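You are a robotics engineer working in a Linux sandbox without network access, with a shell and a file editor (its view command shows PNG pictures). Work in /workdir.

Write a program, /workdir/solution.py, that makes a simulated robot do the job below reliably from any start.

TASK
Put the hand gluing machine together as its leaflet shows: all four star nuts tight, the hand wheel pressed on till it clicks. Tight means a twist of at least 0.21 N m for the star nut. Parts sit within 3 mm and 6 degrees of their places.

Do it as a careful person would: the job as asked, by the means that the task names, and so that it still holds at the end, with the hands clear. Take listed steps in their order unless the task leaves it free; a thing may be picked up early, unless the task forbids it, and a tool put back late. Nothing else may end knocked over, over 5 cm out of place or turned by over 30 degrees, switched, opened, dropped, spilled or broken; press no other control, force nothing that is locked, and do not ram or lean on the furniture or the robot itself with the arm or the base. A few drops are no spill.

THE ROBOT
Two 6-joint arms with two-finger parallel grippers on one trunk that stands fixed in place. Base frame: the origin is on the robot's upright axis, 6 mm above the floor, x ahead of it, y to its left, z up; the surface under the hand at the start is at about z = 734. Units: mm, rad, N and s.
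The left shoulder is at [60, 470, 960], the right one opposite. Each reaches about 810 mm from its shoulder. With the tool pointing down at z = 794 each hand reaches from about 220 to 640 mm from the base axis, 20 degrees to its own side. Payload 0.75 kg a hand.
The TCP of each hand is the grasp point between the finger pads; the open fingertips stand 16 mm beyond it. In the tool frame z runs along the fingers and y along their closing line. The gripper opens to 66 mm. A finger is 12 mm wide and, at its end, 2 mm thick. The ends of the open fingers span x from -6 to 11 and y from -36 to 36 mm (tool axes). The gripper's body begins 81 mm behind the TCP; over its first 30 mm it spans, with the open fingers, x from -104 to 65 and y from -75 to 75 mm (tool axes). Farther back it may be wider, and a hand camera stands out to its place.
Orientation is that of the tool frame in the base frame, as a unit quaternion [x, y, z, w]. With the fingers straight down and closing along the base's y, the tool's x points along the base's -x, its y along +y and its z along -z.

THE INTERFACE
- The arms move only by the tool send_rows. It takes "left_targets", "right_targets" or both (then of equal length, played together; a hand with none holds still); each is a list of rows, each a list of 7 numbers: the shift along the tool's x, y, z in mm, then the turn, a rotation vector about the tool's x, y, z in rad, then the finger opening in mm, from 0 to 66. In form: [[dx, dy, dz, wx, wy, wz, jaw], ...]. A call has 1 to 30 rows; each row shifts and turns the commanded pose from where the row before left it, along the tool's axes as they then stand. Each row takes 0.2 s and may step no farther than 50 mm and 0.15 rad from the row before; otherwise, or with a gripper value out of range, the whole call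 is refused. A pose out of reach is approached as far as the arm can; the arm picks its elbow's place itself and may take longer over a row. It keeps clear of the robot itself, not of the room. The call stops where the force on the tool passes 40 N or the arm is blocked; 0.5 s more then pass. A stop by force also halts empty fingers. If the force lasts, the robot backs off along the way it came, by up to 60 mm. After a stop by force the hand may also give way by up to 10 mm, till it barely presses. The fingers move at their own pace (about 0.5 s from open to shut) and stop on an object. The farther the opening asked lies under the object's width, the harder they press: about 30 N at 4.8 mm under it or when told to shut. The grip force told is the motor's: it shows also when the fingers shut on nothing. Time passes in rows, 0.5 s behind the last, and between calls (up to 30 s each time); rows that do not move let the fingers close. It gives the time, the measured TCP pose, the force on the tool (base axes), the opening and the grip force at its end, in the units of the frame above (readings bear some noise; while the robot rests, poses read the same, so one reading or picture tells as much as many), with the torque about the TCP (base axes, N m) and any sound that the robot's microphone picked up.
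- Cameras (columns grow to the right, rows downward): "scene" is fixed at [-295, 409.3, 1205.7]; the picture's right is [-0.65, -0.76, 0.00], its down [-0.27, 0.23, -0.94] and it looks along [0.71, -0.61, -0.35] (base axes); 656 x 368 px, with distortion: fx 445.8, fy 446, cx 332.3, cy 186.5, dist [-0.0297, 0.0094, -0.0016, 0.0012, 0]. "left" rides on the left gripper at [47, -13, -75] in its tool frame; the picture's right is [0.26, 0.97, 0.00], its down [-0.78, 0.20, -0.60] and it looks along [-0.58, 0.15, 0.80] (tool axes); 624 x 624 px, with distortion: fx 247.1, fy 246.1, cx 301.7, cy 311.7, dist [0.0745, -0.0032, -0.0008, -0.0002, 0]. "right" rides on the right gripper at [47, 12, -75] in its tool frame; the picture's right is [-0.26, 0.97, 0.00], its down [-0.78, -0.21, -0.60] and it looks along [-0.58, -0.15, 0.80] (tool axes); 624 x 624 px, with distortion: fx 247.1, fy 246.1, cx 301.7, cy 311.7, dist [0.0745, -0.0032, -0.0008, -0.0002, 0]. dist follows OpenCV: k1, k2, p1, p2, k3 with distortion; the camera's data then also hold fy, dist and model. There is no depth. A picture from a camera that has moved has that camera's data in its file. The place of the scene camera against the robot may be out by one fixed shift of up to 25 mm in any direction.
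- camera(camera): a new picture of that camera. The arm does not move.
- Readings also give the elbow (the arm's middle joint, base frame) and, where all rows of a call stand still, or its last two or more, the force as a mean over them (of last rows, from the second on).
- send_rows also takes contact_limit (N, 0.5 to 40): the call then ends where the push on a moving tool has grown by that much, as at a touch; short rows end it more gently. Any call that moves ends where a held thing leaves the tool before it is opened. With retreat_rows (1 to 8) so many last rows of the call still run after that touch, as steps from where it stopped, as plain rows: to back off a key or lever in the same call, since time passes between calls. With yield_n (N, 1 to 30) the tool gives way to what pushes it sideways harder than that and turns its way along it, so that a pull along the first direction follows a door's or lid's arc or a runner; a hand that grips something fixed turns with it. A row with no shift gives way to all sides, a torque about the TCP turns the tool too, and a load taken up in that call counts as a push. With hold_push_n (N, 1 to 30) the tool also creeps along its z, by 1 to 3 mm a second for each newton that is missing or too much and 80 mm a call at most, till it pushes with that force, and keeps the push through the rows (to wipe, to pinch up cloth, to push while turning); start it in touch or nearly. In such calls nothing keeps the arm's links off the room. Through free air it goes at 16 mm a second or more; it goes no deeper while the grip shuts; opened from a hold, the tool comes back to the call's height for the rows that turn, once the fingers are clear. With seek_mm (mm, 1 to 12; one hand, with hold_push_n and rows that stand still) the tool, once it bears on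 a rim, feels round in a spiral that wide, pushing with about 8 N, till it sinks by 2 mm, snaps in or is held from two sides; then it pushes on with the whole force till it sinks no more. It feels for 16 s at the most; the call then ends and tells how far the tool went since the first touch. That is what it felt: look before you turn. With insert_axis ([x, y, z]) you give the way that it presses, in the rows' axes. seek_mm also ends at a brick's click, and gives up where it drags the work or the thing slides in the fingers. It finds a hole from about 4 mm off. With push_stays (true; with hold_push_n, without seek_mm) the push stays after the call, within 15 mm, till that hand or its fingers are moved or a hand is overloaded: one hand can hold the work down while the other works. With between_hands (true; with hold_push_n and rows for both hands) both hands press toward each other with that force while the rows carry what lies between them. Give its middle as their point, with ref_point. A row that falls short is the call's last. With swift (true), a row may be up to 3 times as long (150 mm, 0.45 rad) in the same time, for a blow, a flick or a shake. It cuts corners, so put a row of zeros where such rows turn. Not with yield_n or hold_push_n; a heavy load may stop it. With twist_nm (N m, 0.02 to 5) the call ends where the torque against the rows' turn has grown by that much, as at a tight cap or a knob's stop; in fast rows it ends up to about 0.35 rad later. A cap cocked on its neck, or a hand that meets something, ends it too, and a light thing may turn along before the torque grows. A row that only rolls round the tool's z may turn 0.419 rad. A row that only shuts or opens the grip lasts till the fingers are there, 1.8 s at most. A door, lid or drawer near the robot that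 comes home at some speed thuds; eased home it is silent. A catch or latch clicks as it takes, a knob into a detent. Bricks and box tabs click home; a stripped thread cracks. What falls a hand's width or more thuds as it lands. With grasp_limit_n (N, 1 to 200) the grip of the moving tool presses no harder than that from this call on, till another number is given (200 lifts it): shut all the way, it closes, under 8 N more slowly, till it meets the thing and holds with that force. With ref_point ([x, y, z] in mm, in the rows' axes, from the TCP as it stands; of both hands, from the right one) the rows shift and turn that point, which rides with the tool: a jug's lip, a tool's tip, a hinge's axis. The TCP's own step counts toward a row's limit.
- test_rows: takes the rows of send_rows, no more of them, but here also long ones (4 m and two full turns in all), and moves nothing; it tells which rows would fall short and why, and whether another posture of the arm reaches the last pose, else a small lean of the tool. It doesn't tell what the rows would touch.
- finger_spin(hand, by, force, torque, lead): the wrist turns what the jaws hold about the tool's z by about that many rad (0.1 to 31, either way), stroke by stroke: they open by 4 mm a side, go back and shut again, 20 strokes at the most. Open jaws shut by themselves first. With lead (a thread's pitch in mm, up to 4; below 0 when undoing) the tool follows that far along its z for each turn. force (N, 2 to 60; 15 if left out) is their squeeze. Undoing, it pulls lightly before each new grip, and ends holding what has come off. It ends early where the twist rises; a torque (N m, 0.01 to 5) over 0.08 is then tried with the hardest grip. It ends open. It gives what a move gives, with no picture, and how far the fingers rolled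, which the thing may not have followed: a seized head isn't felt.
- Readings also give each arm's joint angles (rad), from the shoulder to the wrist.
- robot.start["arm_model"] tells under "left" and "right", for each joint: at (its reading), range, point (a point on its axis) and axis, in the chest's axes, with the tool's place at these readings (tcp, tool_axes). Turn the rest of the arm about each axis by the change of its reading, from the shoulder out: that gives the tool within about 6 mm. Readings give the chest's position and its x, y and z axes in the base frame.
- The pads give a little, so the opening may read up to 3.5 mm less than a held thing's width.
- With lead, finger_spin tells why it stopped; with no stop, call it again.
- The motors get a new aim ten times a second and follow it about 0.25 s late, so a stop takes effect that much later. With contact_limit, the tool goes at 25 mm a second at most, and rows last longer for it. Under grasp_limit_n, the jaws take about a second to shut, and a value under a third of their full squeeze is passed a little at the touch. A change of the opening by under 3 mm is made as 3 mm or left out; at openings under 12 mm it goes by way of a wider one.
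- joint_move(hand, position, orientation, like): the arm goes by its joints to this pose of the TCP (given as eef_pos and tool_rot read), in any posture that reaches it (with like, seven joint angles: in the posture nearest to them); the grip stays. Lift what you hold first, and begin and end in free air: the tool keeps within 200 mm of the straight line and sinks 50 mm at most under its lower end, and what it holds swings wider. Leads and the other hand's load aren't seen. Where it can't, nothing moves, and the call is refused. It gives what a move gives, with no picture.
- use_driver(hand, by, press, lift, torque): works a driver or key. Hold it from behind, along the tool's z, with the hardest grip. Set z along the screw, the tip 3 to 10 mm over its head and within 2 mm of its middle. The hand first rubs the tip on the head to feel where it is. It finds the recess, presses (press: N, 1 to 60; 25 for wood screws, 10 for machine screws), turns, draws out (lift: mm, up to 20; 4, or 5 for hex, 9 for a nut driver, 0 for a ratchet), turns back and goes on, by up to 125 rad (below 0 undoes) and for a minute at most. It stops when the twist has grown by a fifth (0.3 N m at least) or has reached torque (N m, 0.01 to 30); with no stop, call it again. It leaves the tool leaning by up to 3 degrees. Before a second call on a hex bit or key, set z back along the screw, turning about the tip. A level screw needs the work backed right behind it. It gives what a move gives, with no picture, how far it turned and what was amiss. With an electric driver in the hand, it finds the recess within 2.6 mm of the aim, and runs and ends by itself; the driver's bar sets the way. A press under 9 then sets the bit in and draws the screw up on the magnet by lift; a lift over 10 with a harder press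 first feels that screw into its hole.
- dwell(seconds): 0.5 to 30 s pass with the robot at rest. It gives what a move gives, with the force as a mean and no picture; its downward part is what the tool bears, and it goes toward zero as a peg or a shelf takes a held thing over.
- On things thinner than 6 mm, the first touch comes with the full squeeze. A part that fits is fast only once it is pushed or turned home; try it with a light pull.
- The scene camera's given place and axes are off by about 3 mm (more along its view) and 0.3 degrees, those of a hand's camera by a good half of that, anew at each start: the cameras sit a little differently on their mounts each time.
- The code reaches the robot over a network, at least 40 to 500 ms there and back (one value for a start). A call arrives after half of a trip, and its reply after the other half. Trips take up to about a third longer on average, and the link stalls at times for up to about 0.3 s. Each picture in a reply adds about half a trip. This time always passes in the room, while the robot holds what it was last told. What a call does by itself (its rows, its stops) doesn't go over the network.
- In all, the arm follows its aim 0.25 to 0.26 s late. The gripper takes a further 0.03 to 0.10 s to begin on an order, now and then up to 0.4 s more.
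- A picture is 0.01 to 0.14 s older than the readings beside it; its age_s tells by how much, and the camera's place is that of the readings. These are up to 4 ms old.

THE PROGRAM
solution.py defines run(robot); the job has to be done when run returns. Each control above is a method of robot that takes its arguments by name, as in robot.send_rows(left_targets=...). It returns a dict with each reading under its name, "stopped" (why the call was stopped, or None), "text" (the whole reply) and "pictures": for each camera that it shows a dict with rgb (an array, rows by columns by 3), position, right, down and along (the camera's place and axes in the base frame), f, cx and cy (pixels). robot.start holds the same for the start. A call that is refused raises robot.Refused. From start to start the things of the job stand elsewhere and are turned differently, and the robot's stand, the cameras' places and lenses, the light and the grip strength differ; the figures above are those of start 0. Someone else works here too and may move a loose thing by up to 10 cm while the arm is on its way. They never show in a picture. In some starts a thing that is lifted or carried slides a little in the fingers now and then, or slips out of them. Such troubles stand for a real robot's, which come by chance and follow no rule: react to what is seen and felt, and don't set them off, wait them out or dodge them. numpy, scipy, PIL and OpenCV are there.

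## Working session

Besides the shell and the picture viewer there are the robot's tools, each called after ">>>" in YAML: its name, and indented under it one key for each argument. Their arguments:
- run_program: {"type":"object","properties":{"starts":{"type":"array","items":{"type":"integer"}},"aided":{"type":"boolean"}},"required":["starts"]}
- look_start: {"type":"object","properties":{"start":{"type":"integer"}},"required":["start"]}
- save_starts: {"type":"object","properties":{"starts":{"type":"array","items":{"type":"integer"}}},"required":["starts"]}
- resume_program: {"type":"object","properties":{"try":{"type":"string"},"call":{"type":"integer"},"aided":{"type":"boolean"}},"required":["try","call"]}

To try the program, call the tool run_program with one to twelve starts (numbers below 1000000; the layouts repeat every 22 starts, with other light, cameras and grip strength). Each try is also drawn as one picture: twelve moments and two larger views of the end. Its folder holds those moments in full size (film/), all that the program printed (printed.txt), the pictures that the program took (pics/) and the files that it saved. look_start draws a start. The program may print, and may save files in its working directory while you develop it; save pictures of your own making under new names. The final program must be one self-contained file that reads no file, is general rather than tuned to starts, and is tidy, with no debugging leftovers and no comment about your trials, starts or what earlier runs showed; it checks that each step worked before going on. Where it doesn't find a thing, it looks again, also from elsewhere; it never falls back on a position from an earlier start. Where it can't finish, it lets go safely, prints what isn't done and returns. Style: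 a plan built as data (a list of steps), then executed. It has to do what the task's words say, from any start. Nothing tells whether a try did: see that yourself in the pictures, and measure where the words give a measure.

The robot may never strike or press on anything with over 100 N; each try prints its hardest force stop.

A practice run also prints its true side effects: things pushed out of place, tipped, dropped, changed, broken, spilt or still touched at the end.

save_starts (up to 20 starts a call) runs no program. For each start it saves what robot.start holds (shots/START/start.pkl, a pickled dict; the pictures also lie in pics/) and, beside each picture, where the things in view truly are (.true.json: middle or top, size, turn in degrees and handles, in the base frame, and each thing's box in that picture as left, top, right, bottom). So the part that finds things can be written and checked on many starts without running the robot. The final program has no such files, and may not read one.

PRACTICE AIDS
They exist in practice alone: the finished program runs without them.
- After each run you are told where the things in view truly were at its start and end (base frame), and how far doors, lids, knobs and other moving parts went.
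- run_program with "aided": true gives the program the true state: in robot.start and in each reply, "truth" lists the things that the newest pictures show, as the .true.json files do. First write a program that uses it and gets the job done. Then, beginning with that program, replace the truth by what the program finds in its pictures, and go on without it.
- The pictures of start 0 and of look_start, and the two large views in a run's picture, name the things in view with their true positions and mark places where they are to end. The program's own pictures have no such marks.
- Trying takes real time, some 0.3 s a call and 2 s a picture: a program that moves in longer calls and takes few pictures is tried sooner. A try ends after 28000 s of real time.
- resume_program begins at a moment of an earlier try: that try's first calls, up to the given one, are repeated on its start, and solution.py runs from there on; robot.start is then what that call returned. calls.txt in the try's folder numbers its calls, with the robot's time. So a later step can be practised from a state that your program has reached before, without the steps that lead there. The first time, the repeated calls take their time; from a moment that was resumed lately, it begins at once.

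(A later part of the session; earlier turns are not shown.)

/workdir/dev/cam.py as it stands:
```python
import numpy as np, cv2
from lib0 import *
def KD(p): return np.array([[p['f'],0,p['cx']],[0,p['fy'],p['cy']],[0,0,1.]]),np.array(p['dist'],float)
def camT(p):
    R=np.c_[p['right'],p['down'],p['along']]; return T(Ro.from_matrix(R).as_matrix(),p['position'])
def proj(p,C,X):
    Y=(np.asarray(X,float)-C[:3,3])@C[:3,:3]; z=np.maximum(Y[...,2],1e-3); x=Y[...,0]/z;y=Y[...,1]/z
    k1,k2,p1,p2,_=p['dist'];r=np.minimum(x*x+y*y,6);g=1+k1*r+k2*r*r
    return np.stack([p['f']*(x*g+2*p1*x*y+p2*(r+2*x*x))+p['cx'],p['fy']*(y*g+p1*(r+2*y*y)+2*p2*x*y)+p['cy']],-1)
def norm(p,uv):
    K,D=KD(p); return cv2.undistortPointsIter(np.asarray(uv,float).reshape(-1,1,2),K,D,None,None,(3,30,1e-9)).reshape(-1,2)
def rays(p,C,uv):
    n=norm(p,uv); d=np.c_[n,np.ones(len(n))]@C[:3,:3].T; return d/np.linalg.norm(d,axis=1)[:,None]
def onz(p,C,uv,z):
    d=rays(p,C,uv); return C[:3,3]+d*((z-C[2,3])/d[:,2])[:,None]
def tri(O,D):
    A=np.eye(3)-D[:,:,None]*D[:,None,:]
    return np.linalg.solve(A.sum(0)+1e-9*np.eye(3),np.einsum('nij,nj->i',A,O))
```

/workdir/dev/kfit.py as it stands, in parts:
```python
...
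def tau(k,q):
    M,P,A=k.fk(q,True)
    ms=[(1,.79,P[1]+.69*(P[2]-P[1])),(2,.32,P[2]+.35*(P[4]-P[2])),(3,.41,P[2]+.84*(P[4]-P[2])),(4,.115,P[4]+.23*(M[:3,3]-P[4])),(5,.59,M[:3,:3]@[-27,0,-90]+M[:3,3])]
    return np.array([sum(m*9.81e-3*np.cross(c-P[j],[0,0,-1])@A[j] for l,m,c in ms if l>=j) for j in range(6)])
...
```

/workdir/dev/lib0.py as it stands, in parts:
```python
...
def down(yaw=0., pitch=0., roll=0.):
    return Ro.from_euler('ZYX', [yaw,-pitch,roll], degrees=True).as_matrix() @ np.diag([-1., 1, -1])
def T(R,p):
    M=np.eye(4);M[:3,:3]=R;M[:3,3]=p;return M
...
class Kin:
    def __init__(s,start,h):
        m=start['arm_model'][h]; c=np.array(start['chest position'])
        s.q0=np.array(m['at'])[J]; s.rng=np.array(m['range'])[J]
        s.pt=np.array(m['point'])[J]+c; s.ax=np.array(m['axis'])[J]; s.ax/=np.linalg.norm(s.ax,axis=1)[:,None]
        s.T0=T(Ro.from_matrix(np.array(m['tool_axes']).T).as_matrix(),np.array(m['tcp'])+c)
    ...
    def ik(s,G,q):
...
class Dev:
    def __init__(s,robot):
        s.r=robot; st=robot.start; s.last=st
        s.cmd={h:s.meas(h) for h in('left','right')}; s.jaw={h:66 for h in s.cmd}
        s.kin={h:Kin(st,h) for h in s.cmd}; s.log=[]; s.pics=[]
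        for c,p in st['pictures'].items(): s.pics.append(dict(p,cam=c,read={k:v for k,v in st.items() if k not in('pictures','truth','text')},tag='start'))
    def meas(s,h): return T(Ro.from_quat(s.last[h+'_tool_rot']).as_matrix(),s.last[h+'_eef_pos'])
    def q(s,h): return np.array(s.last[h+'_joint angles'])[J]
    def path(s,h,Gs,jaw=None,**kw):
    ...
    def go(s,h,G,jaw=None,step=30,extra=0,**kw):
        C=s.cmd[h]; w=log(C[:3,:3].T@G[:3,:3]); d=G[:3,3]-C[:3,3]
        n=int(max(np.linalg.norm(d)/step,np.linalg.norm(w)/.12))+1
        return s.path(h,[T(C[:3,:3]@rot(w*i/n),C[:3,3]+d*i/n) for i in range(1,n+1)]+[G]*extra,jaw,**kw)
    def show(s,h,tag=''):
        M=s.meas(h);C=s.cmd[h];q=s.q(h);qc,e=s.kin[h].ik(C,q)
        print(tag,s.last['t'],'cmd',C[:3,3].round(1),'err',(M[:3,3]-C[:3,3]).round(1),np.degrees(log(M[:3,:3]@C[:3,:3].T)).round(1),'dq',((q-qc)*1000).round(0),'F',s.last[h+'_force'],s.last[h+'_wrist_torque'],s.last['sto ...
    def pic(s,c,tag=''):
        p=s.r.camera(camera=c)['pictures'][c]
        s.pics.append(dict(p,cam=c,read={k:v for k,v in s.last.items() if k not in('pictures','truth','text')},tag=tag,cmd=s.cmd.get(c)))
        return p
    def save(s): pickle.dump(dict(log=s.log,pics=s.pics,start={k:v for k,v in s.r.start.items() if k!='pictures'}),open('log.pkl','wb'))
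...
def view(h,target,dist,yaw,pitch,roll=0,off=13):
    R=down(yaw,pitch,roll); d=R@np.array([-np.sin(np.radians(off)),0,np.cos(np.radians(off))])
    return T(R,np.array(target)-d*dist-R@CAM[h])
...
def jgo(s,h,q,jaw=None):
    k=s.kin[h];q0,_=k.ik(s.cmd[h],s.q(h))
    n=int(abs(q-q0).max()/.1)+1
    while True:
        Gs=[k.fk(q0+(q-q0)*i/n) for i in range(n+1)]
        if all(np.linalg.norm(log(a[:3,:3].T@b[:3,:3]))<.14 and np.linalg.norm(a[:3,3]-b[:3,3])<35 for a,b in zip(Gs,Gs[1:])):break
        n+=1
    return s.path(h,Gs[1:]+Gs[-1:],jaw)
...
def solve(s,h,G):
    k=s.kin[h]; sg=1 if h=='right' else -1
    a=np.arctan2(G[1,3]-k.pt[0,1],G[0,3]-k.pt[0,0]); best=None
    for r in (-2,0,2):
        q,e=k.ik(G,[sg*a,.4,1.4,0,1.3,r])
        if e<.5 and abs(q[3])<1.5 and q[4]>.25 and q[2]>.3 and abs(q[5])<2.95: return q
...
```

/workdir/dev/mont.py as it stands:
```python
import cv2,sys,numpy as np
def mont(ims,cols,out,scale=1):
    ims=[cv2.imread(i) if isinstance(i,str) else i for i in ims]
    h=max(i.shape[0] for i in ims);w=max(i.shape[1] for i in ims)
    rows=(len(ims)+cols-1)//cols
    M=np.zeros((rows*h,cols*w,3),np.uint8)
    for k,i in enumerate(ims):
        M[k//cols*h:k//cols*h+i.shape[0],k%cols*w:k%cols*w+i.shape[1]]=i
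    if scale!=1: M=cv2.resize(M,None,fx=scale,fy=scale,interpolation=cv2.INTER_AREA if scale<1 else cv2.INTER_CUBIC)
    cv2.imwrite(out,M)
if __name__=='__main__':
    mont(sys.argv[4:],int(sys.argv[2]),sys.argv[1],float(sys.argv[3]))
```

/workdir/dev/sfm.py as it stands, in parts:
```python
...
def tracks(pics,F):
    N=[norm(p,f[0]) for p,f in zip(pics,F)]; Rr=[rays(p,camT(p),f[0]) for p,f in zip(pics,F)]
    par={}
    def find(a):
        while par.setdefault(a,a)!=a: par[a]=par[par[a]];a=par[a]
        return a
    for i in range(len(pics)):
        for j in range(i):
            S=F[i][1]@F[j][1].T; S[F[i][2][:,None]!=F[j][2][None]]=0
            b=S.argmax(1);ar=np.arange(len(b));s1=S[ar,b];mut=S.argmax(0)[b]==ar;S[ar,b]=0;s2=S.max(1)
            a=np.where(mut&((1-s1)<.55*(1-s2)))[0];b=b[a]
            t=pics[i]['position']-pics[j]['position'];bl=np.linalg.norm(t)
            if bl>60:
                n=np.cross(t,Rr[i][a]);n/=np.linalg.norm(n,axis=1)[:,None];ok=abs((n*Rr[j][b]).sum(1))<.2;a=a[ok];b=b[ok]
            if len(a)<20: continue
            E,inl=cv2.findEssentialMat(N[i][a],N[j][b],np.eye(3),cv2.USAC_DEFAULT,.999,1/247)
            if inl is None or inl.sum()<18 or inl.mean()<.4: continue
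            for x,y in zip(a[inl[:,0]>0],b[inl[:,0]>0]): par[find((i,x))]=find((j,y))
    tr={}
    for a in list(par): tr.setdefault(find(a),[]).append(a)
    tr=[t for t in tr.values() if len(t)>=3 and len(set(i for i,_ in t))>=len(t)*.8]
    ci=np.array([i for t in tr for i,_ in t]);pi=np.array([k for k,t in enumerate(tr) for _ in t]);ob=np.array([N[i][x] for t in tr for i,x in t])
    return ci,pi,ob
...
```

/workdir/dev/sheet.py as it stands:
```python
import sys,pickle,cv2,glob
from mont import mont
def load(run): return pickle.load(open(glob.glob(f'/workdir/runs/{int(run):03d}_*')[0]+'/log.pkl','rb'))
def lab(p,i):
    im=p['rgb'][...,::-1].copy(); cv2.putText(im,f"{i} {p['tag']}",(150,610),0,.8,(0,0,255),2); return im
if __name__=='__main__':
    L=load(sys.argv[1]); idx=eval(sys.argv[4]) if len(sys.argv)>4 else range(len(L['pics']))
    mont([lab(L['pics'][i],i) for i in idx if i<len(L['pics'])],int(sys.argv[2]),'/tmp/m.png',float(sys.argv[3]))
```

View /workdir/dev/leaflet.png

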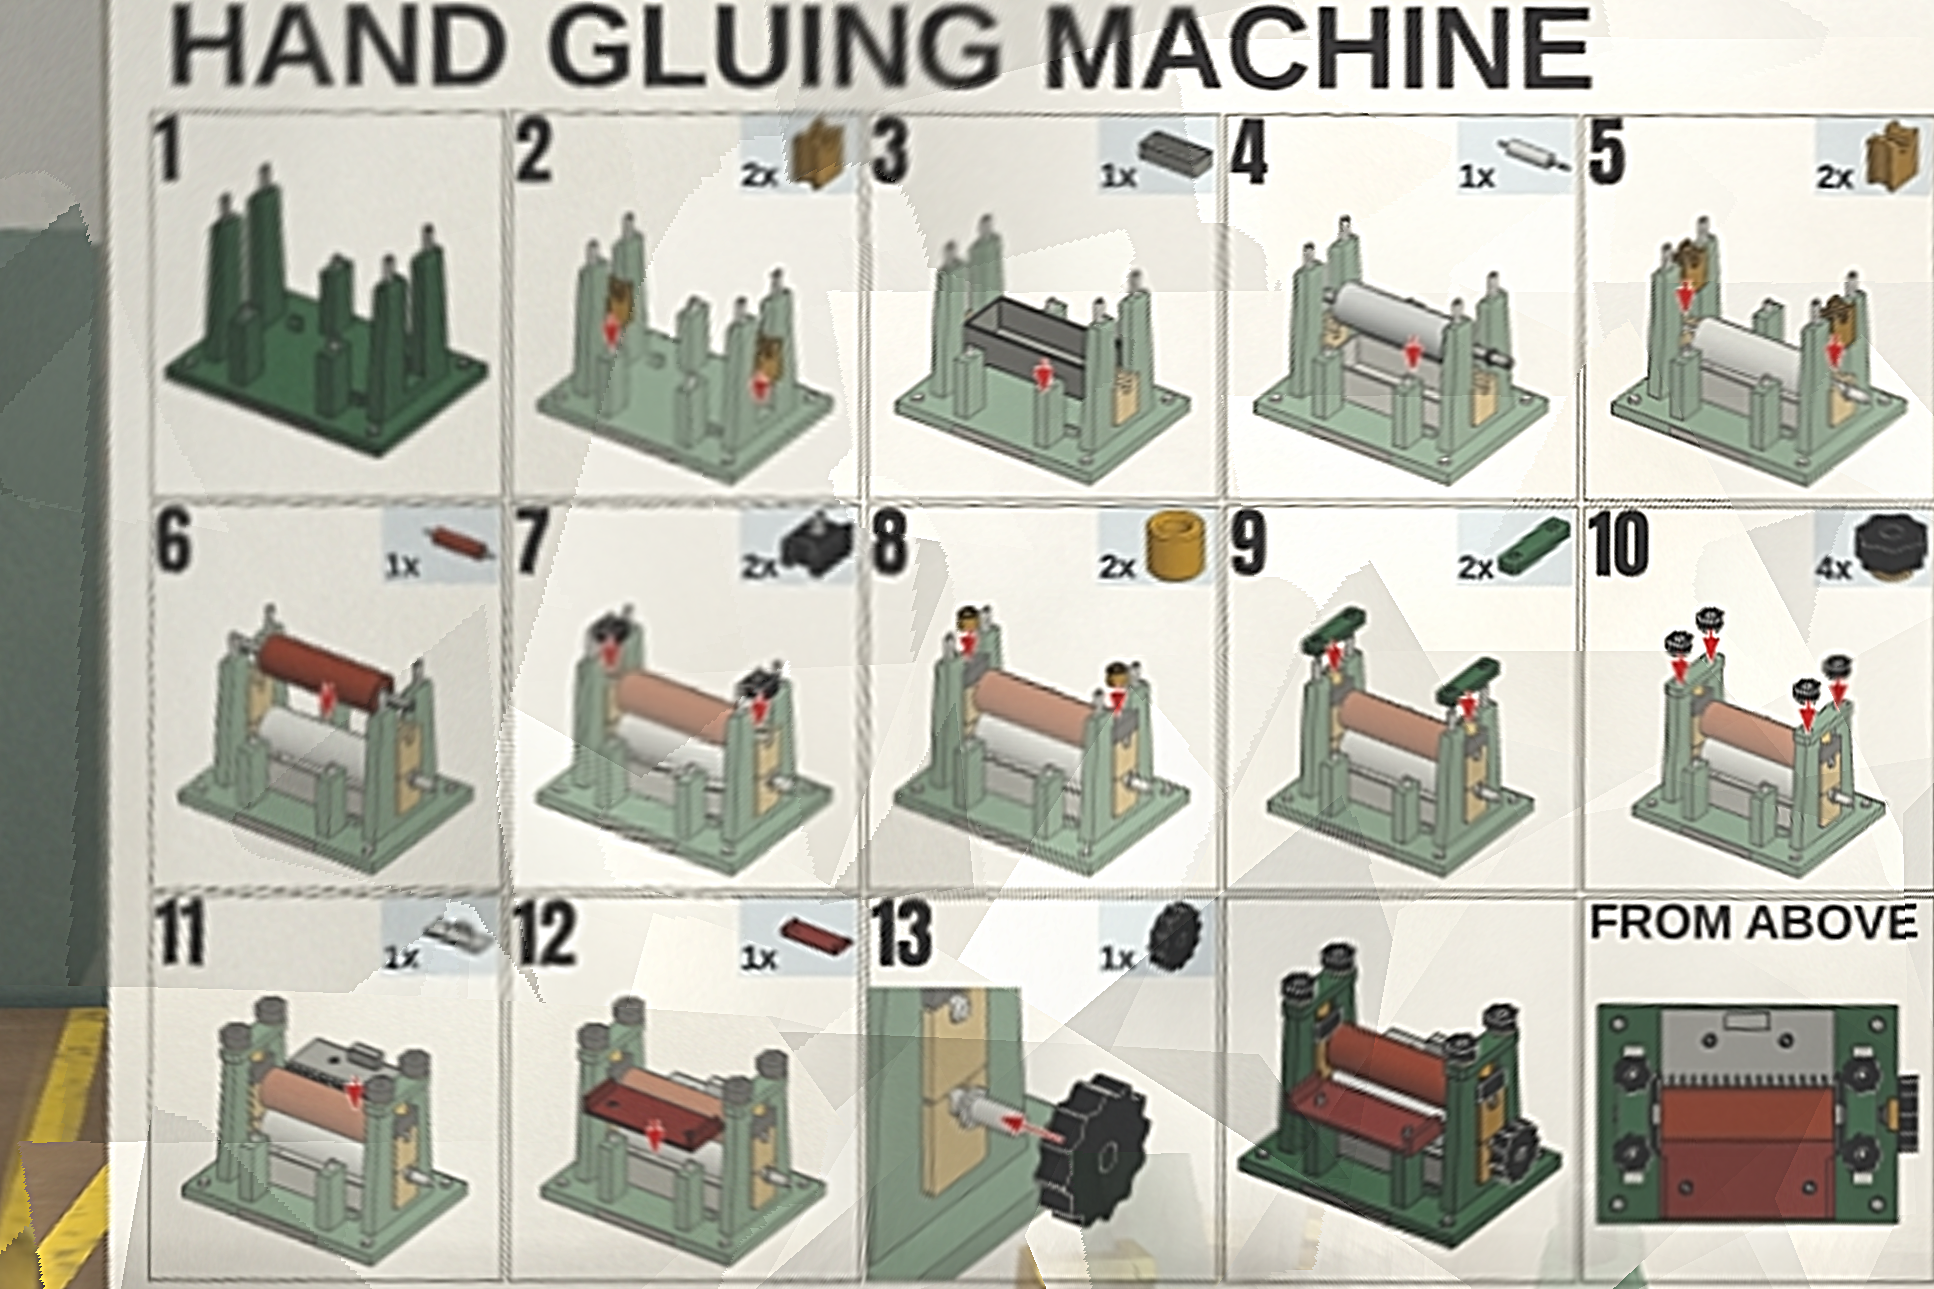

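```bash
mkdir -p /workdir/src; cd /workdir/src; cat > a_base.py <<'E'
"""Puts the hand gluing machine together, step by step as its leaflet shows.

The arms first calibrate themselves on their own pictures.  Every thing is then found and
measured by fitting a model of it to the pictures, and the steps of PLAN are carried out,
each one checked before the next begins.  Units: mm, rad, N, s.
"""
import itertools
from dataclasses import dataclass

import cv2
import numpy as np
from scipy.optimize import least_squares
from scipy.spatial import ConvexHull
from scipy.spatial.transform import Rotation

X, Y, Z = np.eye(3)
DEG = np.pi / 180
OPEN = 66.0


class Trouble(Exception):
    """Something did not go as planned; the step may be tried again."""


# ---------------------------------------------------------------- poses

def rot(vector):
    return Rotation.from_rotvec(np.array(vector, float)).as_matrix()


def rotvec(matrix):
    return Rotation.from_matrix(matrix[..., :3, :3].copy()).as_rotvec()


def pose(place=(0, 0, 0), turn=(0, 0, 0)):
    """A 4 x 4 pose from a place and a rotation vector or matrix."""
    turn = np.asarray(turn, float)
    result = np.eye(4)
    result[:3, :3] = turn if turn.ndim == 2 else rot(turn)
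    result[:3, 3] = place
    return result


def inv(a):
    return np.linalg.inv(a)


def apply(a, points):
    return np.asarray(points) @ a[:3, :3].T + a[:3, 3]


def norm(v):
    return np.linalg.norm(v, axis=-1)


def unit(v):
    return v / np.maximum(norm(v), 1e-9)[..., None]


def shifted(a, by):
    return pose(by) @ a


def heading(v):
    return np.arctan2(v[..., 1], v[..., 0])


def wrap(angle):
    return (angle + np.pi) % (2 * np.pi) - np.pi


def between(a, b, share):
    """The pose that share of the way from a to b."""
    return pose(a[:3, 3] + share * (b[:3, 3] - a[:3, 3]), a[:3, :3] @ rot(share * rotvec(inv(a) @ b)))


def gap(a, b):
    """Distance and angle between two poses."""
    return norm(a[:3, 3] - b[:3, 3]), norm(rotvec(inv(a) @ b))


def pointing_down(yaw, pitch=0.0, roll=0.0):
    """Tool axes: fingers down, turned by yaw, then swung forward by pitch and sideways by roll."""
    return rot(yaw * Z) @ rot(-pitch * Y) @ rot(roll * X) @ np.diag([-1.0, 1, -1])


# ---------------------------------------------------------------- kinematics

class Chain:
    """One arm's joints and camera.  Angles are true ones: the readings plus `offset`."""

    JOINTS = [0, 1, 3, 4, 5, 6]

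    def __init__(self, start, name):
        model = start["arm_model"][name]
        points = np.array(model["point"])
        self.name = name
        self.sign = np.sign(model["axis"][0][2])
        self.shoulder = points[1] + start["chest position"]
        self.upper, self.fore = norm(points[3] - points[1]), norm(points[5] - points[3])
        self.hand = norm(model["tcp"] - points[5])
        self.crank = np.arccos(unit(points[3] - points[1]) @ unit(points[5] - points[3]))
        self.crank = model["at"][3] - self.crank
        self.range = np.array(model["range"])[self.JOINTS]
        self.mount = inv(self.read_pose(start)) @ read_camera(start["pictures"][name])
        self.errors = np.zeros(12)

    @property
    def offset(self):
        return self.errors[:6]

    def read_pose(self, reply):
        return pose(reply[self.name + "_eef_pos"], Rotation.from_quat(reply[self.name + "_tool_rot"]).as_matrix())

    def camera(self):
        """The camera's calibrated pose in the tool frame."""
        return shifted(self.mount, self.errors[6:9]) @ pose(turn=self.errors[9:])

    def links(self, q):
        """Elbow, wrist and tool pose for joint angles q (one set or many)."""
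        q = np.asarray(q)[..., None]
        swing = rot(self.sign * q[..., 0, :] * Z)
        elbow = self.shoulder + self.upper * (swing @ rot((q[..., 1, :] + self.crank) * Y))[..., 2]
        axes = swing @ rot((q[..., 1, :] + q[..., 2, :]) * Y)
        wrist = elbow + self.fore * axes[..., 2]
        axes = axes @ rot(self.sign * q[..., 3, :] * Z) @ rot(q[..., 4, :] * Y) @ rot(self.sign * q[..., 5, :] * Z)
        tool = np.zeros(axes.shape[:-2] + (4, 4))
        tool[..., :3, :3], tool[..., :3, 3], tool[..., 3, 3] = axes, wrist + self.hand * axes[..., 2], 1
        return elbow, wrist, tool

    def forward(self, q):
        return self.links(q)[2]

    def inverse(self, tool):
        """Joint angles for tool poses (one or many), and the room left to the nearest limit (rad)."""
        reach = tool[..., :3, 3] - self.hand * tool[..., :3, 2] - self.shoulder
        cosine = (norm(reach) ** 2 - self.upper ** 2 - self.fore ** 2) / (2 * self.upper * self.fore)
        bend = np.arccos(np.clip(cosine, -1, 1))
        lean = np.arctan2(norm(reach[..., :2]), reach[..., 2])
        lean = lean - np.arctan2(self.fore * np.sin(bend), self.upper + self.fore * np.cos(bend))
        swing = heading(reach)
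        arm = rot(swing[..., None] * Z) @ rot((lean + bend)[..., None] * Y)
        w = np.swapaxes(arm, -1, -2) @ tool[..., :3, :3]
        q = np.stack([self.sign * swing, lean - self.crank, bend + self.crank,
                      self.sign * np.arctan2(w[..., 1, 2], w[..., 0, 2]), np.arccos(np.clip(w[..., 2, 2], -1, 1)),
                      self.sign * np.arctan2(w[..., 2, 1], -w[..., 2, 0])], -1)
        read = q - self.offset
        room = np.minimum(read - self.range[:, 0], self.range[:, 1] - read).min(-1) - 0.08
        return q, np.min([room, bend - 0.36, q[..., 4] - 0.3, 1.75 - abs(q[..., 3]), 1.9 - abs(swing)], axis=0)


# ---------------------------------------------------------------- pictures

def read_camera(data):
    axes = np.column_stack([data["right"], data["down"], data["along"]])
    return pose(data["position"], Rotation.from_matrix(axes).as_matrix())


class Picture:
    """A hand camera's picture, with the posture and the opening at which it was taken."""

    def __init__(self, data, chain, angles, opening):
        self.rgb = np.ascontiguousarray(data["rgb"])
        self.focal, self.middle = np.array([data["f"], data["fy"]]), np.array([data["cx"], data["cy"]])
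        self.dist = np.array(data["dist"], float)
        self.chain, self.angles, self.opening = chain, angles, opening
        self.place()

    def place(self):
        self.tool = self.chain.forward(self.angles + self.chain.offset)
        self.pose = self.tool @ self.chain.camera()
        self.eye = self.pose[:3, 3]

    def project(self, points):
        """Pixels of points; those far out of view come out at (-99, -99)."""
        local = (points - self.eye) @ self.pose[:3, :3]
        depth = np.maximum(local[..., 2], 1e-3)
        x, y = local[..., 0] / depth, local[..., 1] / depth
        k1, k2, p1, p2 = self.dist[:4]
        r = x * x + y * y
        gain = 1 + r * (k1 + r * k2)
        pixels = np.stack([x * gain + 2 * p1 * x * y + p2 * (r + 2 * x * x),
                           y * gain + 2 * p2 * x * y + p1 * (r + 2 * y * y)], -1) * self.focal + self.middle
        return np.where((r < 4)[..., None], pixels, -99)

    def inside(self, pixels, border=3):
        return ((pixels > border) & (pixels < np.array(self.rgb.shape[1::-1]) - 1 - border)).all(-1)

    def rays(self, pixels):
        """Unit directions of pixels in the camera's own axes."""
        matrix = np.array([[self.focal[0], 0, self.middle[0]], [0, self.focal[1], self.middle[1]], [0, 0, 1]])
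        flat = cv2.undistortPointsIter(np.array(pixels, float).reshape(-1, 1, 2), matrix, self.dist,
                                       None, None, (cv2.TERM_CRITERIA_COUNT, 30, 0))[:, 0]
        return unit(np.column_stack([flat, np.ones(len(flat))]))


def sample(image, pixels):
    """The image's values at a two-dimensional array of pixels."""
    return cv2.remap(image, pixels.astype(np.float32), None, cv2.INTER_LINEAR)
E
cd ../dev; cat > tcal.py <<'E'
import sys,time;sys.path.insert(0,'/workdir/src')
from a_base import *
from sheet import load
import pickle
from sfm import fmask
np.set_printoptions(suppress=True,precision=2,linewidth=200)
def getpics(runs):
    L=load(runs[0]);st=dict(L['start'],pictures={p['cam']:p for p in L['pics'][:3]})
    ch={h:Chain(st,h) for h in('left','right')};P=[]
    for r in runs:
        for i,p in enumerate(load(r)['pics']):
            if p['cam']=='scene' or p['tag']=='start':continue
            c=ch[p['cam']];q=np.array(p['read'][c.name+'_joint angles'])[c.JOINTS]
            P.append(Picture(p,c,q,p['read'][c.name+'_grip_width']));P[-1].id=(r,i);P[-1].raw=p
    return ch,P
if __name__=='__main__':
    ch,P=getpics([6,7])
    for c in ch.values():
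        print(c.upper,c.fore,c.hand,c.crank,c.shoulder)
        D=np.array([np.r_[(inv(p.tool)@c.read_pose(p.raw['read']))[:3,3],1e3*rotvec(inv(p.tool)@c.read_pose(p.raw['read'])),(inv(p.tool)@read_camera(p.raw))[:3,3],(inv(read_camera(p.raw))@c.read_pose(p.raw['read']))[:3,3]] for p in P if p.chain is c]);print(D.mean(0),D.std(0))
    Q=np.array([p.angles for p in P])/(2*np.pi/4096);print(abs(np.exp(2j*np.pi*Q).mean(0)))
    S=pickle.load(open('s2.pkl','rb'));ok=S['e']<1;ci,pi,ob=S['ci'][ok],S['pi'][ok],S['ob'][ok]
    ok=np.bincount(pi)[pi]>=3;ci,pi,ob=ci[ok],pi[ok],ob[ok];pi=np.unique(pi,return_inverse=True)[1];d0=unit(np.c_[ob,np.ones(len(ob))])
    for p in P:
        p.angles=p.chain.inverse(pose(p.raw['read'][p.chain.name+'_eef_pos'],p.chain.forward(p.angles)[:3,:3]))[0]*.6+.4*p.angles
    sig=np.r_[np.tile(np.r_[[.04]*6,[2.5]*3,[.003]*3],2),[3]*3,[.01]*3]
    for extra in (0,1):
        def f(x):
            x=x*sig;ch['left'].errors=x[:12];ch['right'].errors=x[12:24]
            for p in P:p.place()
            B=pose(ch['left'].shoulder+x[24:27]*extra,x[27:30]*extra)@pose(-ch['left'].shoulder)
            C=np.array([B@p.pose if p.chain.name=='left' else p.pose for p in P])[ci];D=np.einsum('nij,nj->ni',C[:,:3,:3],d0);O=C[:,:3,3]
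            A=np.eye(3)-D[:,:,None]*D[:,None];H=np.zeros((pi.max()+1,3,3));np.add.at(H,pi,A);g=np.zeros((pi.max()+1,3));np.add.at(g,pi,np.einsum('nij,nj->ni',A,O))
            f.X=Xw=np.linalg.solve(H+1e-9*np.eye(3),g[...,None])[...,0]
            r=np.cross(unit(Xw[pi]-O),D)*247;f.e=norm(r)
            return np.r_[r.ravel(),x/sig*.3]
        x0=np.r_[0,.002,.006,-.037,-.01,.032,-3.8,1.4,1.1,0,0,0,-.01,-.001,-.006,-.021,-.012,.035,1.4,-.4,-3.2,0,0,0,np.zeros(6)]/sig
        r=least_squares(f,x0,loss='cauchy',f_scale=.5,max_nfev=25);x=r.x*sig;f(r.x)
        print(extra,r.cost,np.median(f.e));m=np.r_[[1e3]*6,1,1,1,[1e3]*3];print(x[:12]*m,'\n',x[12:24]*m,x[24:]*m[6:])
        Xw=f.X[np.bincount(pi)>8];b=Xw[(abs(Xw-[433,-256,752])<[75,100,4]).all(1)];print(len(b),np.linalg.lstsq(np.c_[(b[:,:2]-[433,-256])/1e3,np.ones(len(b))],b[:,2])[0])
        if not extra: pickle.dump(x,open('cal2.pkl','wb'))
E
time python3 tcal.py
```

```text
305.916115953377 299.95516331611964 199.8234470726596 0.19608389105859703 [ 59.8 470.  959.9]
[ -0.16   0.12  -0.15   0.44  -1.02  -1.05  48.   -13.37 -75.81   0.72  -5.06  90.55] [0.39 0.36 0.3  1.05 1.04 0.94 0.32 0.22 0.31 0.16 0.15 0.19]
305.8855995302819 299.98268283352627 199.71001477141803 0.19592869965619308 [  59.8 -470.   959.9]
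[ -0.13  -0.05   0.04   0.08  -0.68   0.75  46.15  12.89 -74.52  -0.64  -5.96  88.5 ] [0.35 0.27 0.3  1.02 1.12 1.25 0.31 0.3  0.38 0.18 0.26 0.24]
[0.08 0.12 0.1  0.15 0.13 0.03]
0 1875.6205441503012 0.2839630665625739
[  8.87  -4.57   7.82 -39.03  -9.79  36.81  -3.37   1.74   1.56  -4.39   0.45   0.06] 
 [ 13.75   1.37  -6.46 -20.8  -13.04  35.99   1.32  -0.76  -2.88  -0.14   3.48   2.75] [0. 0. 0. 0. 0. 0.]
355 [  3.55  -0.25 752.1 ]
1 1779.499782534962 0.2772810761708381
[  8.38   0.28   8.54 -37.47 -10.72  35.84  -3.85   1.64   1.46  -2.19   0.11  -0.19] 
 [ 10.5   -0.57  -6.06 -20.8  -12.9   36.1    1.54  -0.78  -2.76  -0.74   3.72   2.77] [  0.53  -2.41   1.37   3.38 -10.09  -0.53]
349 [  3.95   1.8  752.58]
real	0m14.543s
user	0m19.451s
sys	0m0.331s
```

```bash
cd /workdir/dev; cat > tcal2.py <<'E'
from tcal import *
from lib0 import Kin
from kfit import tau
ch,P=getpics([6,7]);st=load(6)['start'];K={h:Kin(st,h) for h in ch}
S=pickle.load(open('s2.pkl','rb'));ok=S['e']<1;ci,pi,ob=S['ci'][ok],S['pi'][ok],S['ob'][ok]
ok=np.bincount(pi)[pi]>=3;ci,pi,ob=ci[ok],pi[ok],ob[ok];pi=np.unique(pi,return_inverse=True)[1];d0=unit(np.c_[ob,np.ones(len(ob))])
for c in ch.values():
    M=np.mean([inv(p.tool)@read_camera(p.raw) for p in P if p.chain is c],0);c.mount=pose(M[:3,3],Rotation.from_matrix(M[:3,:3]).as_matrix())
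for p in P:
    q=p.chain.inverse(read_camera(p.raw)@inv(p.chain.mount))[0]
    p.dq=q-p.angles
    p.q=q;p.tau=tau(K[p.chain.name],p.q);p.err=p.q-p.chain.inverse(p.raw['cmd'])[0]
print(np.std([p.dq for p in P],0)*1e3)
for j in range(6):print(j,np.percentile([p.err[j]*1e3 for p in P],[0,10,25,50,75,90,100]))
sig=np.r_[np.tile(np.r_[[.04]*6,[2.5]*3,[.003]*3],2),[.005]*12,[.003]*2]
for extra in (0,1,2,4,7):
    def f(x):
        x=x*sig;ch['left'].errors=x[:12];ch['right'].errors=x[12:24]
        for p in P:
            p.angles=p.q+(extra&1)*x[24:30]*p.tau+(extra>>1&1)*x[30:36]*p.err*20;p.place()
        C=np.array([p.pose for p in P])[ci];s=np.array([x[36+(p.chain.name=='right')] for p in P])[ci]*(extra>>2)
        D=np.einsum('nij,nj->ni',C[:,:3,:3],unit(np.c_[ob,1+s]));O=C[:,:3,3]
        A=np.eye(3)-D[:,:,None]*D[:,None];H=np.zeros((pi.max()+1,3,3));np.add.at(H,pi,A);g=np.zeros((pi.max()+1,3));np.add.at(g,pi,np.einsum('nij,nj->ni',A,O))
        f.X=Xw=np.linalg.solve(H+1e-9*np.eye(3),g[...,None])[...,0]
        r=np.cross(unit(Xw[pi]-O),D)*247;f.e=norm(r)
        return np.r_[r.ravel(),x/sig*.3]
    x0=np.r_[0,.002,.006,-.037,-.01,.032,-3.8,1.4,1.1,0,0,0,-.01,-.001,-.006,-.021,-.012,.035,1.4,-.4,-3.2,0,0,0,np.zeros(14)]/sig
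    r=least_squares(f,x0,loss='cauchy',f_scale=.5,max_nfev=25);x=r.x*sig;f(r.x)
    print('extra',extra,r.cost,np.median(f.e));m=np.r_[[1e3]*6,1,1,1,[1e3]*3];print(x[:12]*m,'\n',x[12:24]*m,'\n',x[24:]*1e3)
    Xw=f.X[np.bincount(pi)>8];b=Xw[(abs(Xw-[433,-256,752])<[75,100,4]).all(1)];print(len(b),np.linalg.lstsq(np.c_[(b[:,:2]-[433,-256])/1e3,np.ones(len(b))],b[:,2])[0])
    pickle.dump({p.id:p.pose for p in P},open(f'poses2_{extra}.pkl','wb'))
E
time python3 tcal2.py
```

```text
[0.72 1.26 2.06 1.15 1.34 1.48]
0 [-14.3   -6.38  -3.46  -0.57   1.52   3.24  12.85]
1 [-23.43 -11.11  -6.16  -0.52  23.45  32.1   42.52]
2 [-56.54 -15.38 -10.09  -2.29   3.53   9.6   26.9 ]
3 [-9.64 -2.07  1.23  5.61 11.74 19.15 49.63]
4 [-11.8   -6.13  -1.35   2.57   6.84   9.86  32.73]
5 [-38.23 -11.66  -8.55  -4.42  -0.7    2.23  10.38]
extra 0 1587.924927957553 0.24029491928258725
[  8.15  -3.34   5.11 -39.06  -9.09  33.13  -3.73   1.78   1.39  -0.69  -0.72  -0.81] 
 [ 12.45   1.38  -7.17 -20.98 -12.61  35.26   1.25  -0.88  -3.05   0.24   3.49   2.53] 
 [0. 0. 0. 0. 0. 0. 0. 0. 0. 0. 0. 0. 0. 0.]
351 [  2.17   0.18 752.34]
extra 1 1567.4642073906286 0.2384667766213749
[  8.64  -4.33   5.85 -39.34  -9.51  33.55  -3.75   1.79   1.6   -0.89  -0.48  -0.61] 
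 [ 12.65  -0.03  -5.94 -21.02 -12.94  35.21   1.22  -0.85  -2.72   0.01   3.39   2.59] 
 [-0.    0.11 -0.06  1.69  1.24 44.9   0.    0.    0.    0.    0.    0.    0.    0.  ]
354 [  2.79  -0.54 752.1 ]
extra 2 1580.217843463618 0.23903633714633682
[  8.18  -3.14   5.1  -38.93  -9.23  33.11  -3.73   1.79   1.42  -0.83  -0.82  -0.85] 
 [ 12.43   1.45  -7.09 -20.94 -12.64  35.27   1.25  -0.85  -3.02   0.2    3.37   2.56] 
 [ 0.    0.   -0.   -0.    0.    0.   -0.91  0.14  0.16 -0.5   0.4   0.34  0.    0.  ]
351 [  2.12  -0.04 752.26]
extra 4 1577.0402641590006 0.23913377309404313
[  8.14  -3.06   5.04 -38.99  -9.11  33.17  -3.78   1.79   1.43  -0.49  -0.71  -0.8 ] 
 [ 12.53   1.66  -7.25 -20.98 -12.63  35.4    1.49  -0.84  -3.34   0.28   3.61   2.43] 
 [ 0.    0.    0.   -0.    0.   -0.   -0.   -0.    0.    0.    0.   -0.   -0.32  1.63]
352 [  2.68  -0.53 752.26]
extra 7 1547.3882633029248 0.23560952416821385
[  8.67  -4.2    5.93 -39.2   -9.64  33.55  -3.83   1.82   1.66  -0.69  -0.55  -0.68] 
 [ 12.75   0.03  -5.86 -21.04 -12.95  35.41   1.47  -0.78  -3.02   0.06   3.41   2.49] 
 [ 0.    0.13 -0.07  1.6   1.15 30.02 -0.96  0.15  0.04 -0.17  0.3   0.46 -0.38  1.76]
355 [  2.62  -0.63 752.02]
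real	0m53.188s
user	1m8.294s
sys	0m0.515s
```

```bash
cd /workdir; cat > solution.py <<'E'
import sys; sys.path.insert(0,'/workdir/dev')
from lib0 import *
def run(robot):
    d=Dev(robot)
    d.jgo('right',d.solve('right',T(down(20),[380,-330,1050])))
    d.jgo('left',d.solve('left',T(down(),[420,120,960])))
    G=view('right',[420,120,1010],300,90,68,off=22)
    q,e=d.kin['right'].ik(G,[1.,0,1.6,1,.6,-1.]);print(q,e,G)
    d.go('right',T(down(60,30),[400,-200,1080]));d.go('right',G,extra=3);d.show('right')
    for yaw in (0,-90,-180,90):
        for jaw in (66,24):
            d.jgo('left',d.solve('left',T(down(yaw),[420,120,960])),jaw);d.go('left',d.cmd['left'],extra=5);d.pic('right',f'{yaw} {jaw}');d.pic('left',f'{yaw} {jaw}')
        d.jgo('left',d.solve('left',T(down(yaw),[420,20,1030])),24);d.go('left',d.cmd['left'],extra=5);d.pic('right',f'near {yaw}');d.pic('left',f'near {yaw}')
        d.jgo('left',d.solve('left',T(down(yaw),[420,120,960])),jaw)
    d.go('right',T(down(60,30),[400,-200,1080]));d.go('right',T(down(0,25),[500,-380,950]))
    for jaw in (66,55,45,35,25,15,8,0,20,40):
        d.go('right',d.cmd['right'],jaw,extra=4);d.pic('right',f'own {jaw}');print(jaw,d.last['right_grip_width'],d.last['right_grasp_force'])
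    d.save()
E
```

```text
(no output)
```

>>> run_program:
  starts: [2]

```text
start 2: the program crashed; ended at 16 s after 12 calls; force stops 0; side effects: none; picture: runs/008_start2/film.png
truly, at the start (base frame, mm): small glue trough middle [271.0, -253.0, 756.0], turned -100.0 degrees; steel glue roller middle [486.0, -395.0, 765.0], turned 94.0 degrees; rubber top roller middle [478.0, -467.0, 765.0], turned 94.0 degrees; bearing block middle [437.0, -115.0, 758.0], turned -88.0 degrees; bearing block middle [574.0, -135.0, 758.0], turned -112.0 degrees; pressure pad middle [358.0, 95.0, 752.0], turned 119.0 degrees; rubber spring middle [485.0, -86.0, 746.0], turned 158.0 degrees; bridge bar middle [541.0, 2.0, 743.0], turned 117.0 degrees; bearing block middle [557.0, -83.0, 758.0], turned -81.0 degrees; bearing block middle [444.0, -5.0, 758.0], turned -75.0 degrees; pressure pad middle [373.0, -118.0, 752.0], turned 156.0 degrees; rubber spring middle [578.0, -313.0, 746.0], turned -14.0 degrees; bridge bar middle [548.0, 123.0, 743.0], turned 134.0 degrees; feed plate middle [303.0, -3.0, 759.0], turned -1.0 degrees; stripper comb middle [505.0, -591.0, 759.0], turned -6.0 degrees; star nut middle [523.0, -277.0, 747.0], turned 55.0 degrees
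truly, at the end (base frame, mm): small glue trough middle [271.0, -253.0, 756.0], turned -100.0 degrees; steel glue roller middle [486.0, -395.0, 765.0], turned 94.0 degrees; rubber top roller middle [478.0, -467.0, 765.0], turned 94.0 degrees; bearing block middle [437.0, -115.0, 758.0], turned -88.0 degrees; bearing block middle [574.0, -135.0, 758.0], turned -112.0 degrees; pressure pad middle [358.0, 95.0, 752.0], turned 119.0 degrees; rubber spring middle [485.0, -86.0, 746.0], turned 158.0 degrees; bridge bar middle [541.0, 2.0, 743.0], turned 117.0 degrees; bearing block middle [557.0, -83.0, 758.0], turned -81.0 degrees; bearing block middle [444.0, -5.0, 758.0], turned -75.0 degrees; pressure pad middle [373.0, -118.0, 752.0], turned 156.0 degrees; bridge bar middle [548.0, 123.0, 743.0], turned 134.0 degrees; feed plate middle [303.0, -3.0, 759.0], turned -1.0 degrees; stripper comb middle [505.0, -591.0, 759.0], turned -6.0 degrees; star nut middle [296.0, -72.0, 747.0], turned 155.0 degrees; hand wheel middle [306.0, -444.0, 772.0], turned 21.0 degrees
[ 0.48  0.31  1.7   1.38  1.   -1.86] 0.0024235857191584327 [[  -0.     -1.      0.    432.  ]
 [  -0.37    0.      0.93  -92.85]
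 [  -0.93    0.     -0.37 1025.48]
 [   0.      0.      0.      1.  ]]
 9.2 cmd [ 432.   -92.9 1025.5] err [-1.1 -0.6  1.2] [ 0.  -0.1 -0.3] dq [ 2. -8.  8.  2. -5. -1.] F [-5.7, -3.2, 0.2] [-0.08, -0.05, -0.1] 
Traceback (most recent call last):
  File "solution.py", line 13, in run
    d.jgo('left',d.solve('left',T(down(yaw),[420,20,1030])),24);d.go('left',d.cmd['left'],extra=5);d.pic('right',f'near {yaw}');d.pic('left',f'near {yaw}')
    ~~~~~^^^^^^^^^^^^^^^^^^^^^^^^^^^^^^^^^^^^^^^^^^^^^^^^^^^^^^
  File "/workdir/dev/lib0.py", line 78, in jgo
    n=int(abs(q-q0).max()/.1)+1
              ~^~~
TypeError: unsupported operand type(s) for -: 'NoneType' and 'float'
```

```bash
cd /workdir/dev; python3 sheet.py 8 4 .75 '[3,7,9,13,15,19,21,25,27,30,32,34]'
```

```text
Traceback (most recent call last):
  File "/workdir/dev/sheet.py", line 7, in <module>
    L=load(sys.argv[1]); idx=eval(sys.argv[4]) if len(sys.argv)>4 else range(len(L['pics']))
  File "/workdir/dev/sheet.py", line 3, in load
    def load(run): return pickle.load(open(glob.glob(f'/workdir/runs/{int(run):03d}_*')[0]+'/log.pkl','rb'))
                                      ~~~~^^^^^^^^^^^^^^^^^^^^^^^^^^^^^^^^^^^^^^^^^^^^^^^^^^^^^^^^^^^^^^^^^
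FileNotFoundError: [Errno 2] No such file or directory: '/workdir/runs/008_start2/log.pkl'
```

View /tmp/m.png

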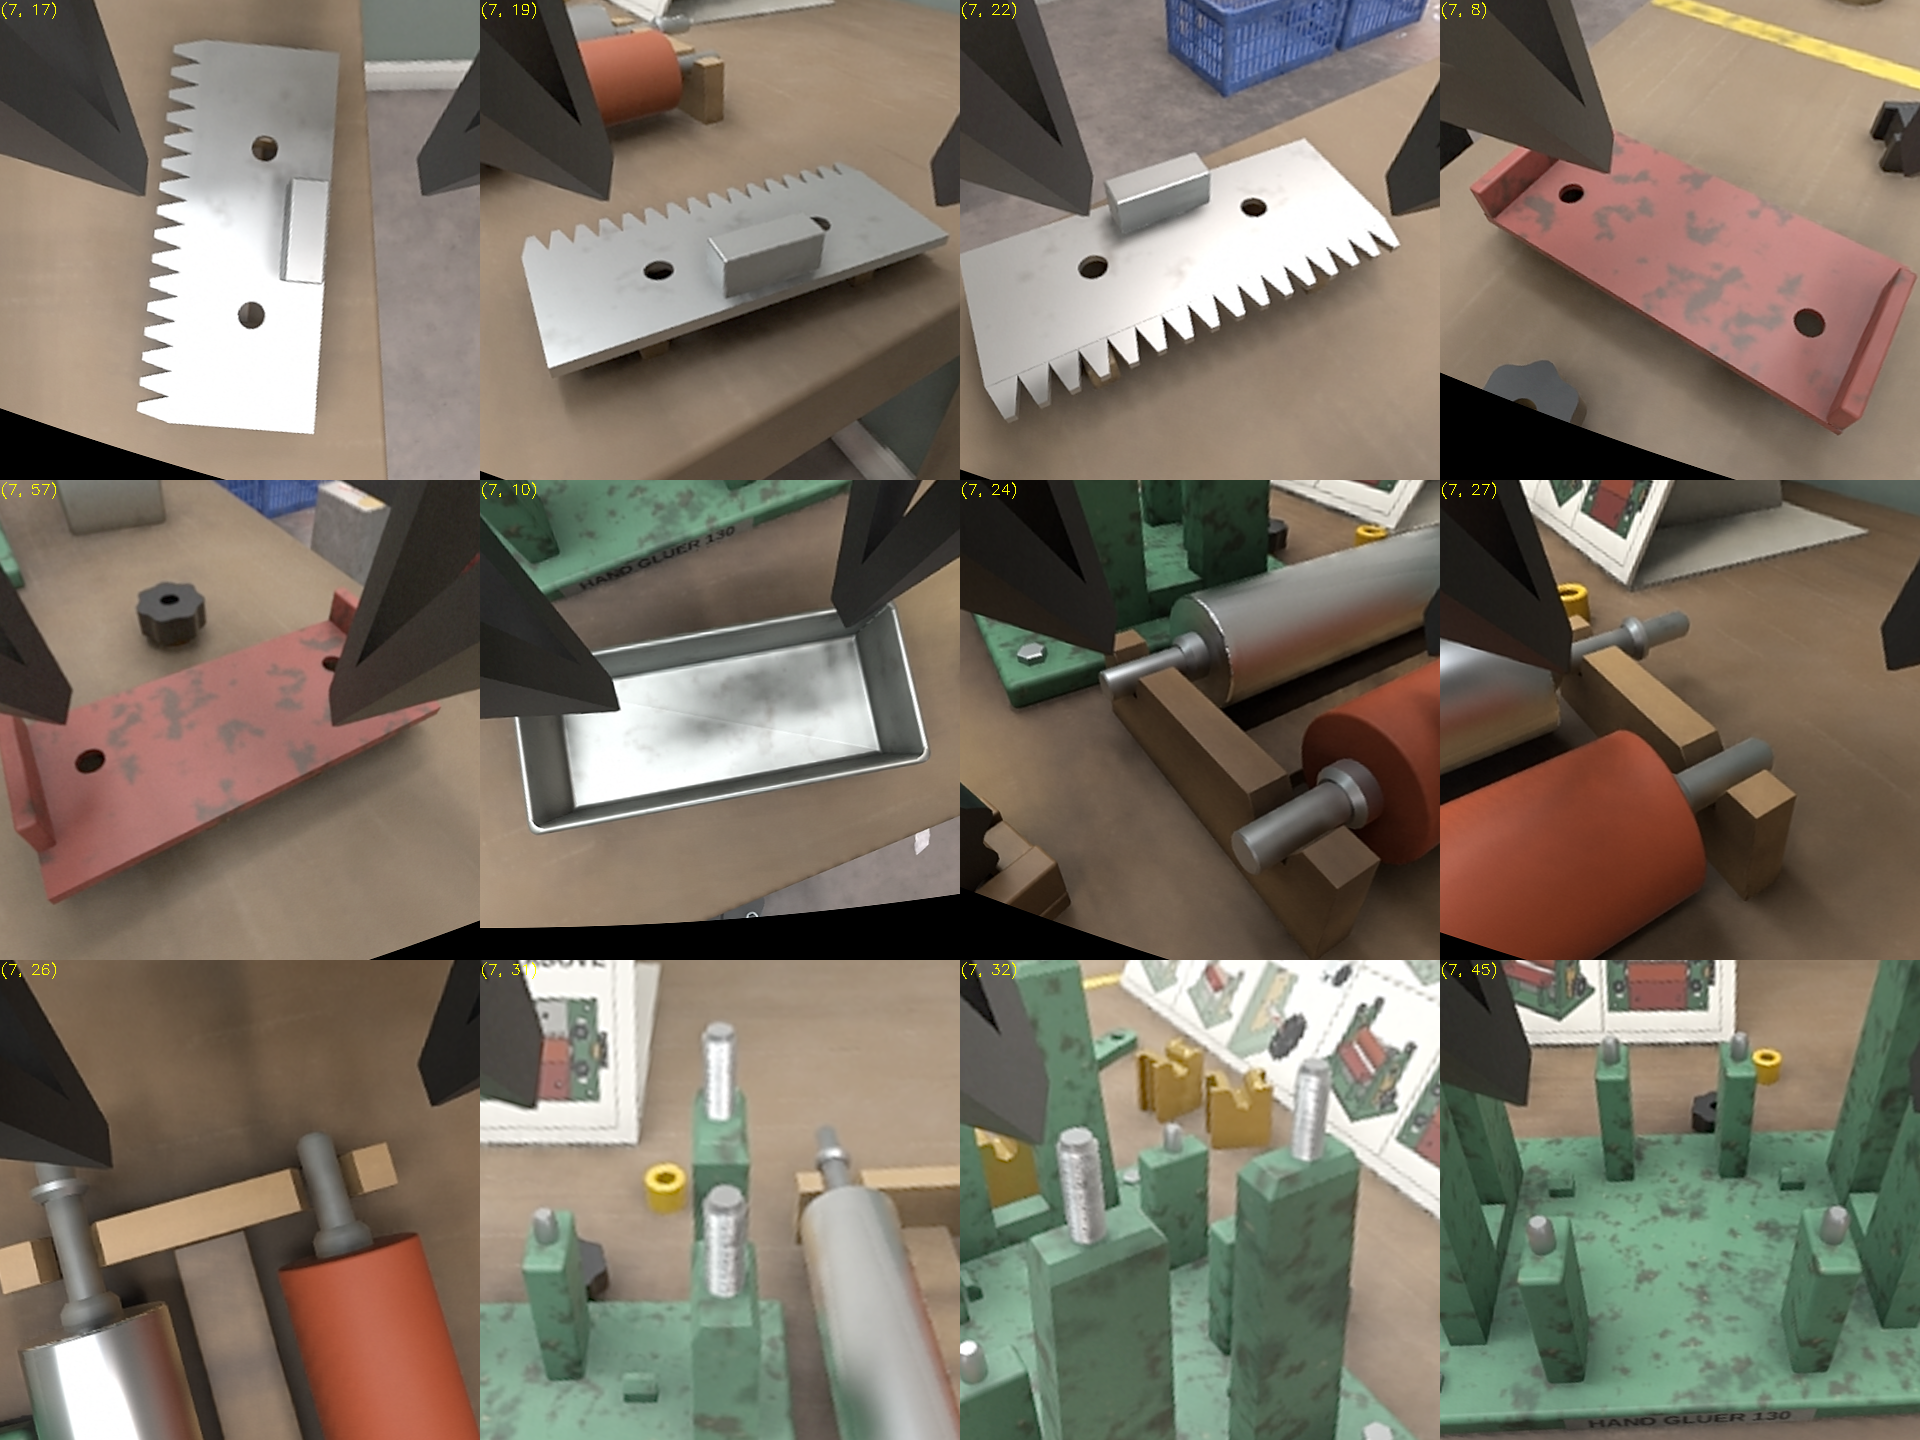

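```bash
cd /workdir; sed -i 's/\[420,/[370,/g; s/\[370,20,1030\]/[370,35,1000]/' solution.py; rm /tmp/m.png
```

```text
(no output)
```

>>> run_program:
  starts: [2]

```text
start 2: the program ran to its end; ended at 104 s after 79 calls; force stops 0; side effects: none; picture: runs/009_start2/film.png
truly, at the start (base frame, mm): small glue trough middle [271.0, -253.0, 756.0], turned -100.0 degrees; steel glue roller middle [486.0, -395.0, 765.0], turned 94.0 degrees; rubber top roller middle [478.0, -467.0, 765.0], turned 94.0 degrees; bearing block middle [437.0, -115.0, 758.0], turned -88.0 degrees; bearing block middle [574.0, -135.0, 758.0], turned -112.0 degrees; pressure pad middle [358.0, 95.0, 752.0], turned 119.0 degrees; rubber spring middle [485.0, -86.0, 746.0], turned 158.0 degrees; bridge bar middle [541.0, 2.0, 743.0], turned 117.0 degrees; bearing block middle [557.0, -83.0, 758.0], turned -81.0 degrees; bearing block middle [444.0, -5.0, 758.0], turned -75.0 degrees; pressure pad middle [373.0, -118.0, 752.0], turned 156.0 degrees; rubber spring middle [578.0, -313.0, 746.0], turned -14.0 degrees; bridge bar middle [548.0, 123.0, 743.0], turned 134.0 degrees; feed plate middle [303.0, -3.0, 759.0], turned -1.0 degrees; stripper comb middle [505.0, -591.0, 759.0], turned -6.0 degrees; star nut middle [523.0, -277.0, 747.0], turned 55.0 degrees
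truly, at the end (base frame, mm): small glue trough middle [271.0, -253.0, 756.0], turned -100.0 degrees; steel glue roller middle [486.0, -395.0, 765.0], turned 94.0 degrees; rubber top roller middle [478.0, -467.0, 765.0], turned 94.0 degrees; bearing block middle [437.0, -115.0, 758.0], turned -88.0 degrees; bearing block middle [574.0, -135.0, 758.0], turned -112.0 degrees; pressure pad middle [358.0, 95.0, 752.0], turned 119.0 degrees; rubber spring middle [485.0, -86.0, 746.0], turned 158.0 degrees; bridge bar middle [541.0, 2.0, 743.0], turned 117.0 degrees; bearing block middle [557.0, -83.0, 758.0], turned -81.0 degrees; bearing block middle [444.0, -5.0, 758.0], turned -75.0 degrees; pressure pad middle [373.0, -118.0, 752.0], turned 156.0 degrees; rubber spring middle [578.0, -313.0, 746.0], turned -14.0 degrees; bridge bar middle [548.0, 123.0, 743.0], turned 134.0 degrees; feed plate middle [303.0, -3.0, 759.0], turned -1.0 degrees; stripper comb middle [505.0, -591.0, 759.0], turned -6.0 degrees; star nut middle [523.0, -277.0, 747.0], turned 55.0 degrees
[ 0.54  0.18  1.89  1.44  0.93 -1.92] 0.006098048914799461 [[  -0.     -1.      0.    382.  ]
 [  -0.37    0.      0.93  -92.85]
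 [  -0.93    0.     -0.37 1025.48]
 [   0.      0.      0.      1.  ]]
 9.3 cmd [ 382.   -92.9 1025.5] err [ 2.7 -0.1  6.5] [ 0.4 -0.8 -0.1] dq [ -3.  -6. -11.  -2.   0.   1.] F [0.1, 1.3, 2.1] [-0.09, -0.08, -0.15] 
66 66.0 0.1
55 55.0 0.1
45 45.1 0.3
35 35.0 0.0
25 25.1 0.0
15 15.0 0.1
8 8.1 0.1
0 0.0 25.7
20 20.0 0.1
40 40.0 0.1
```

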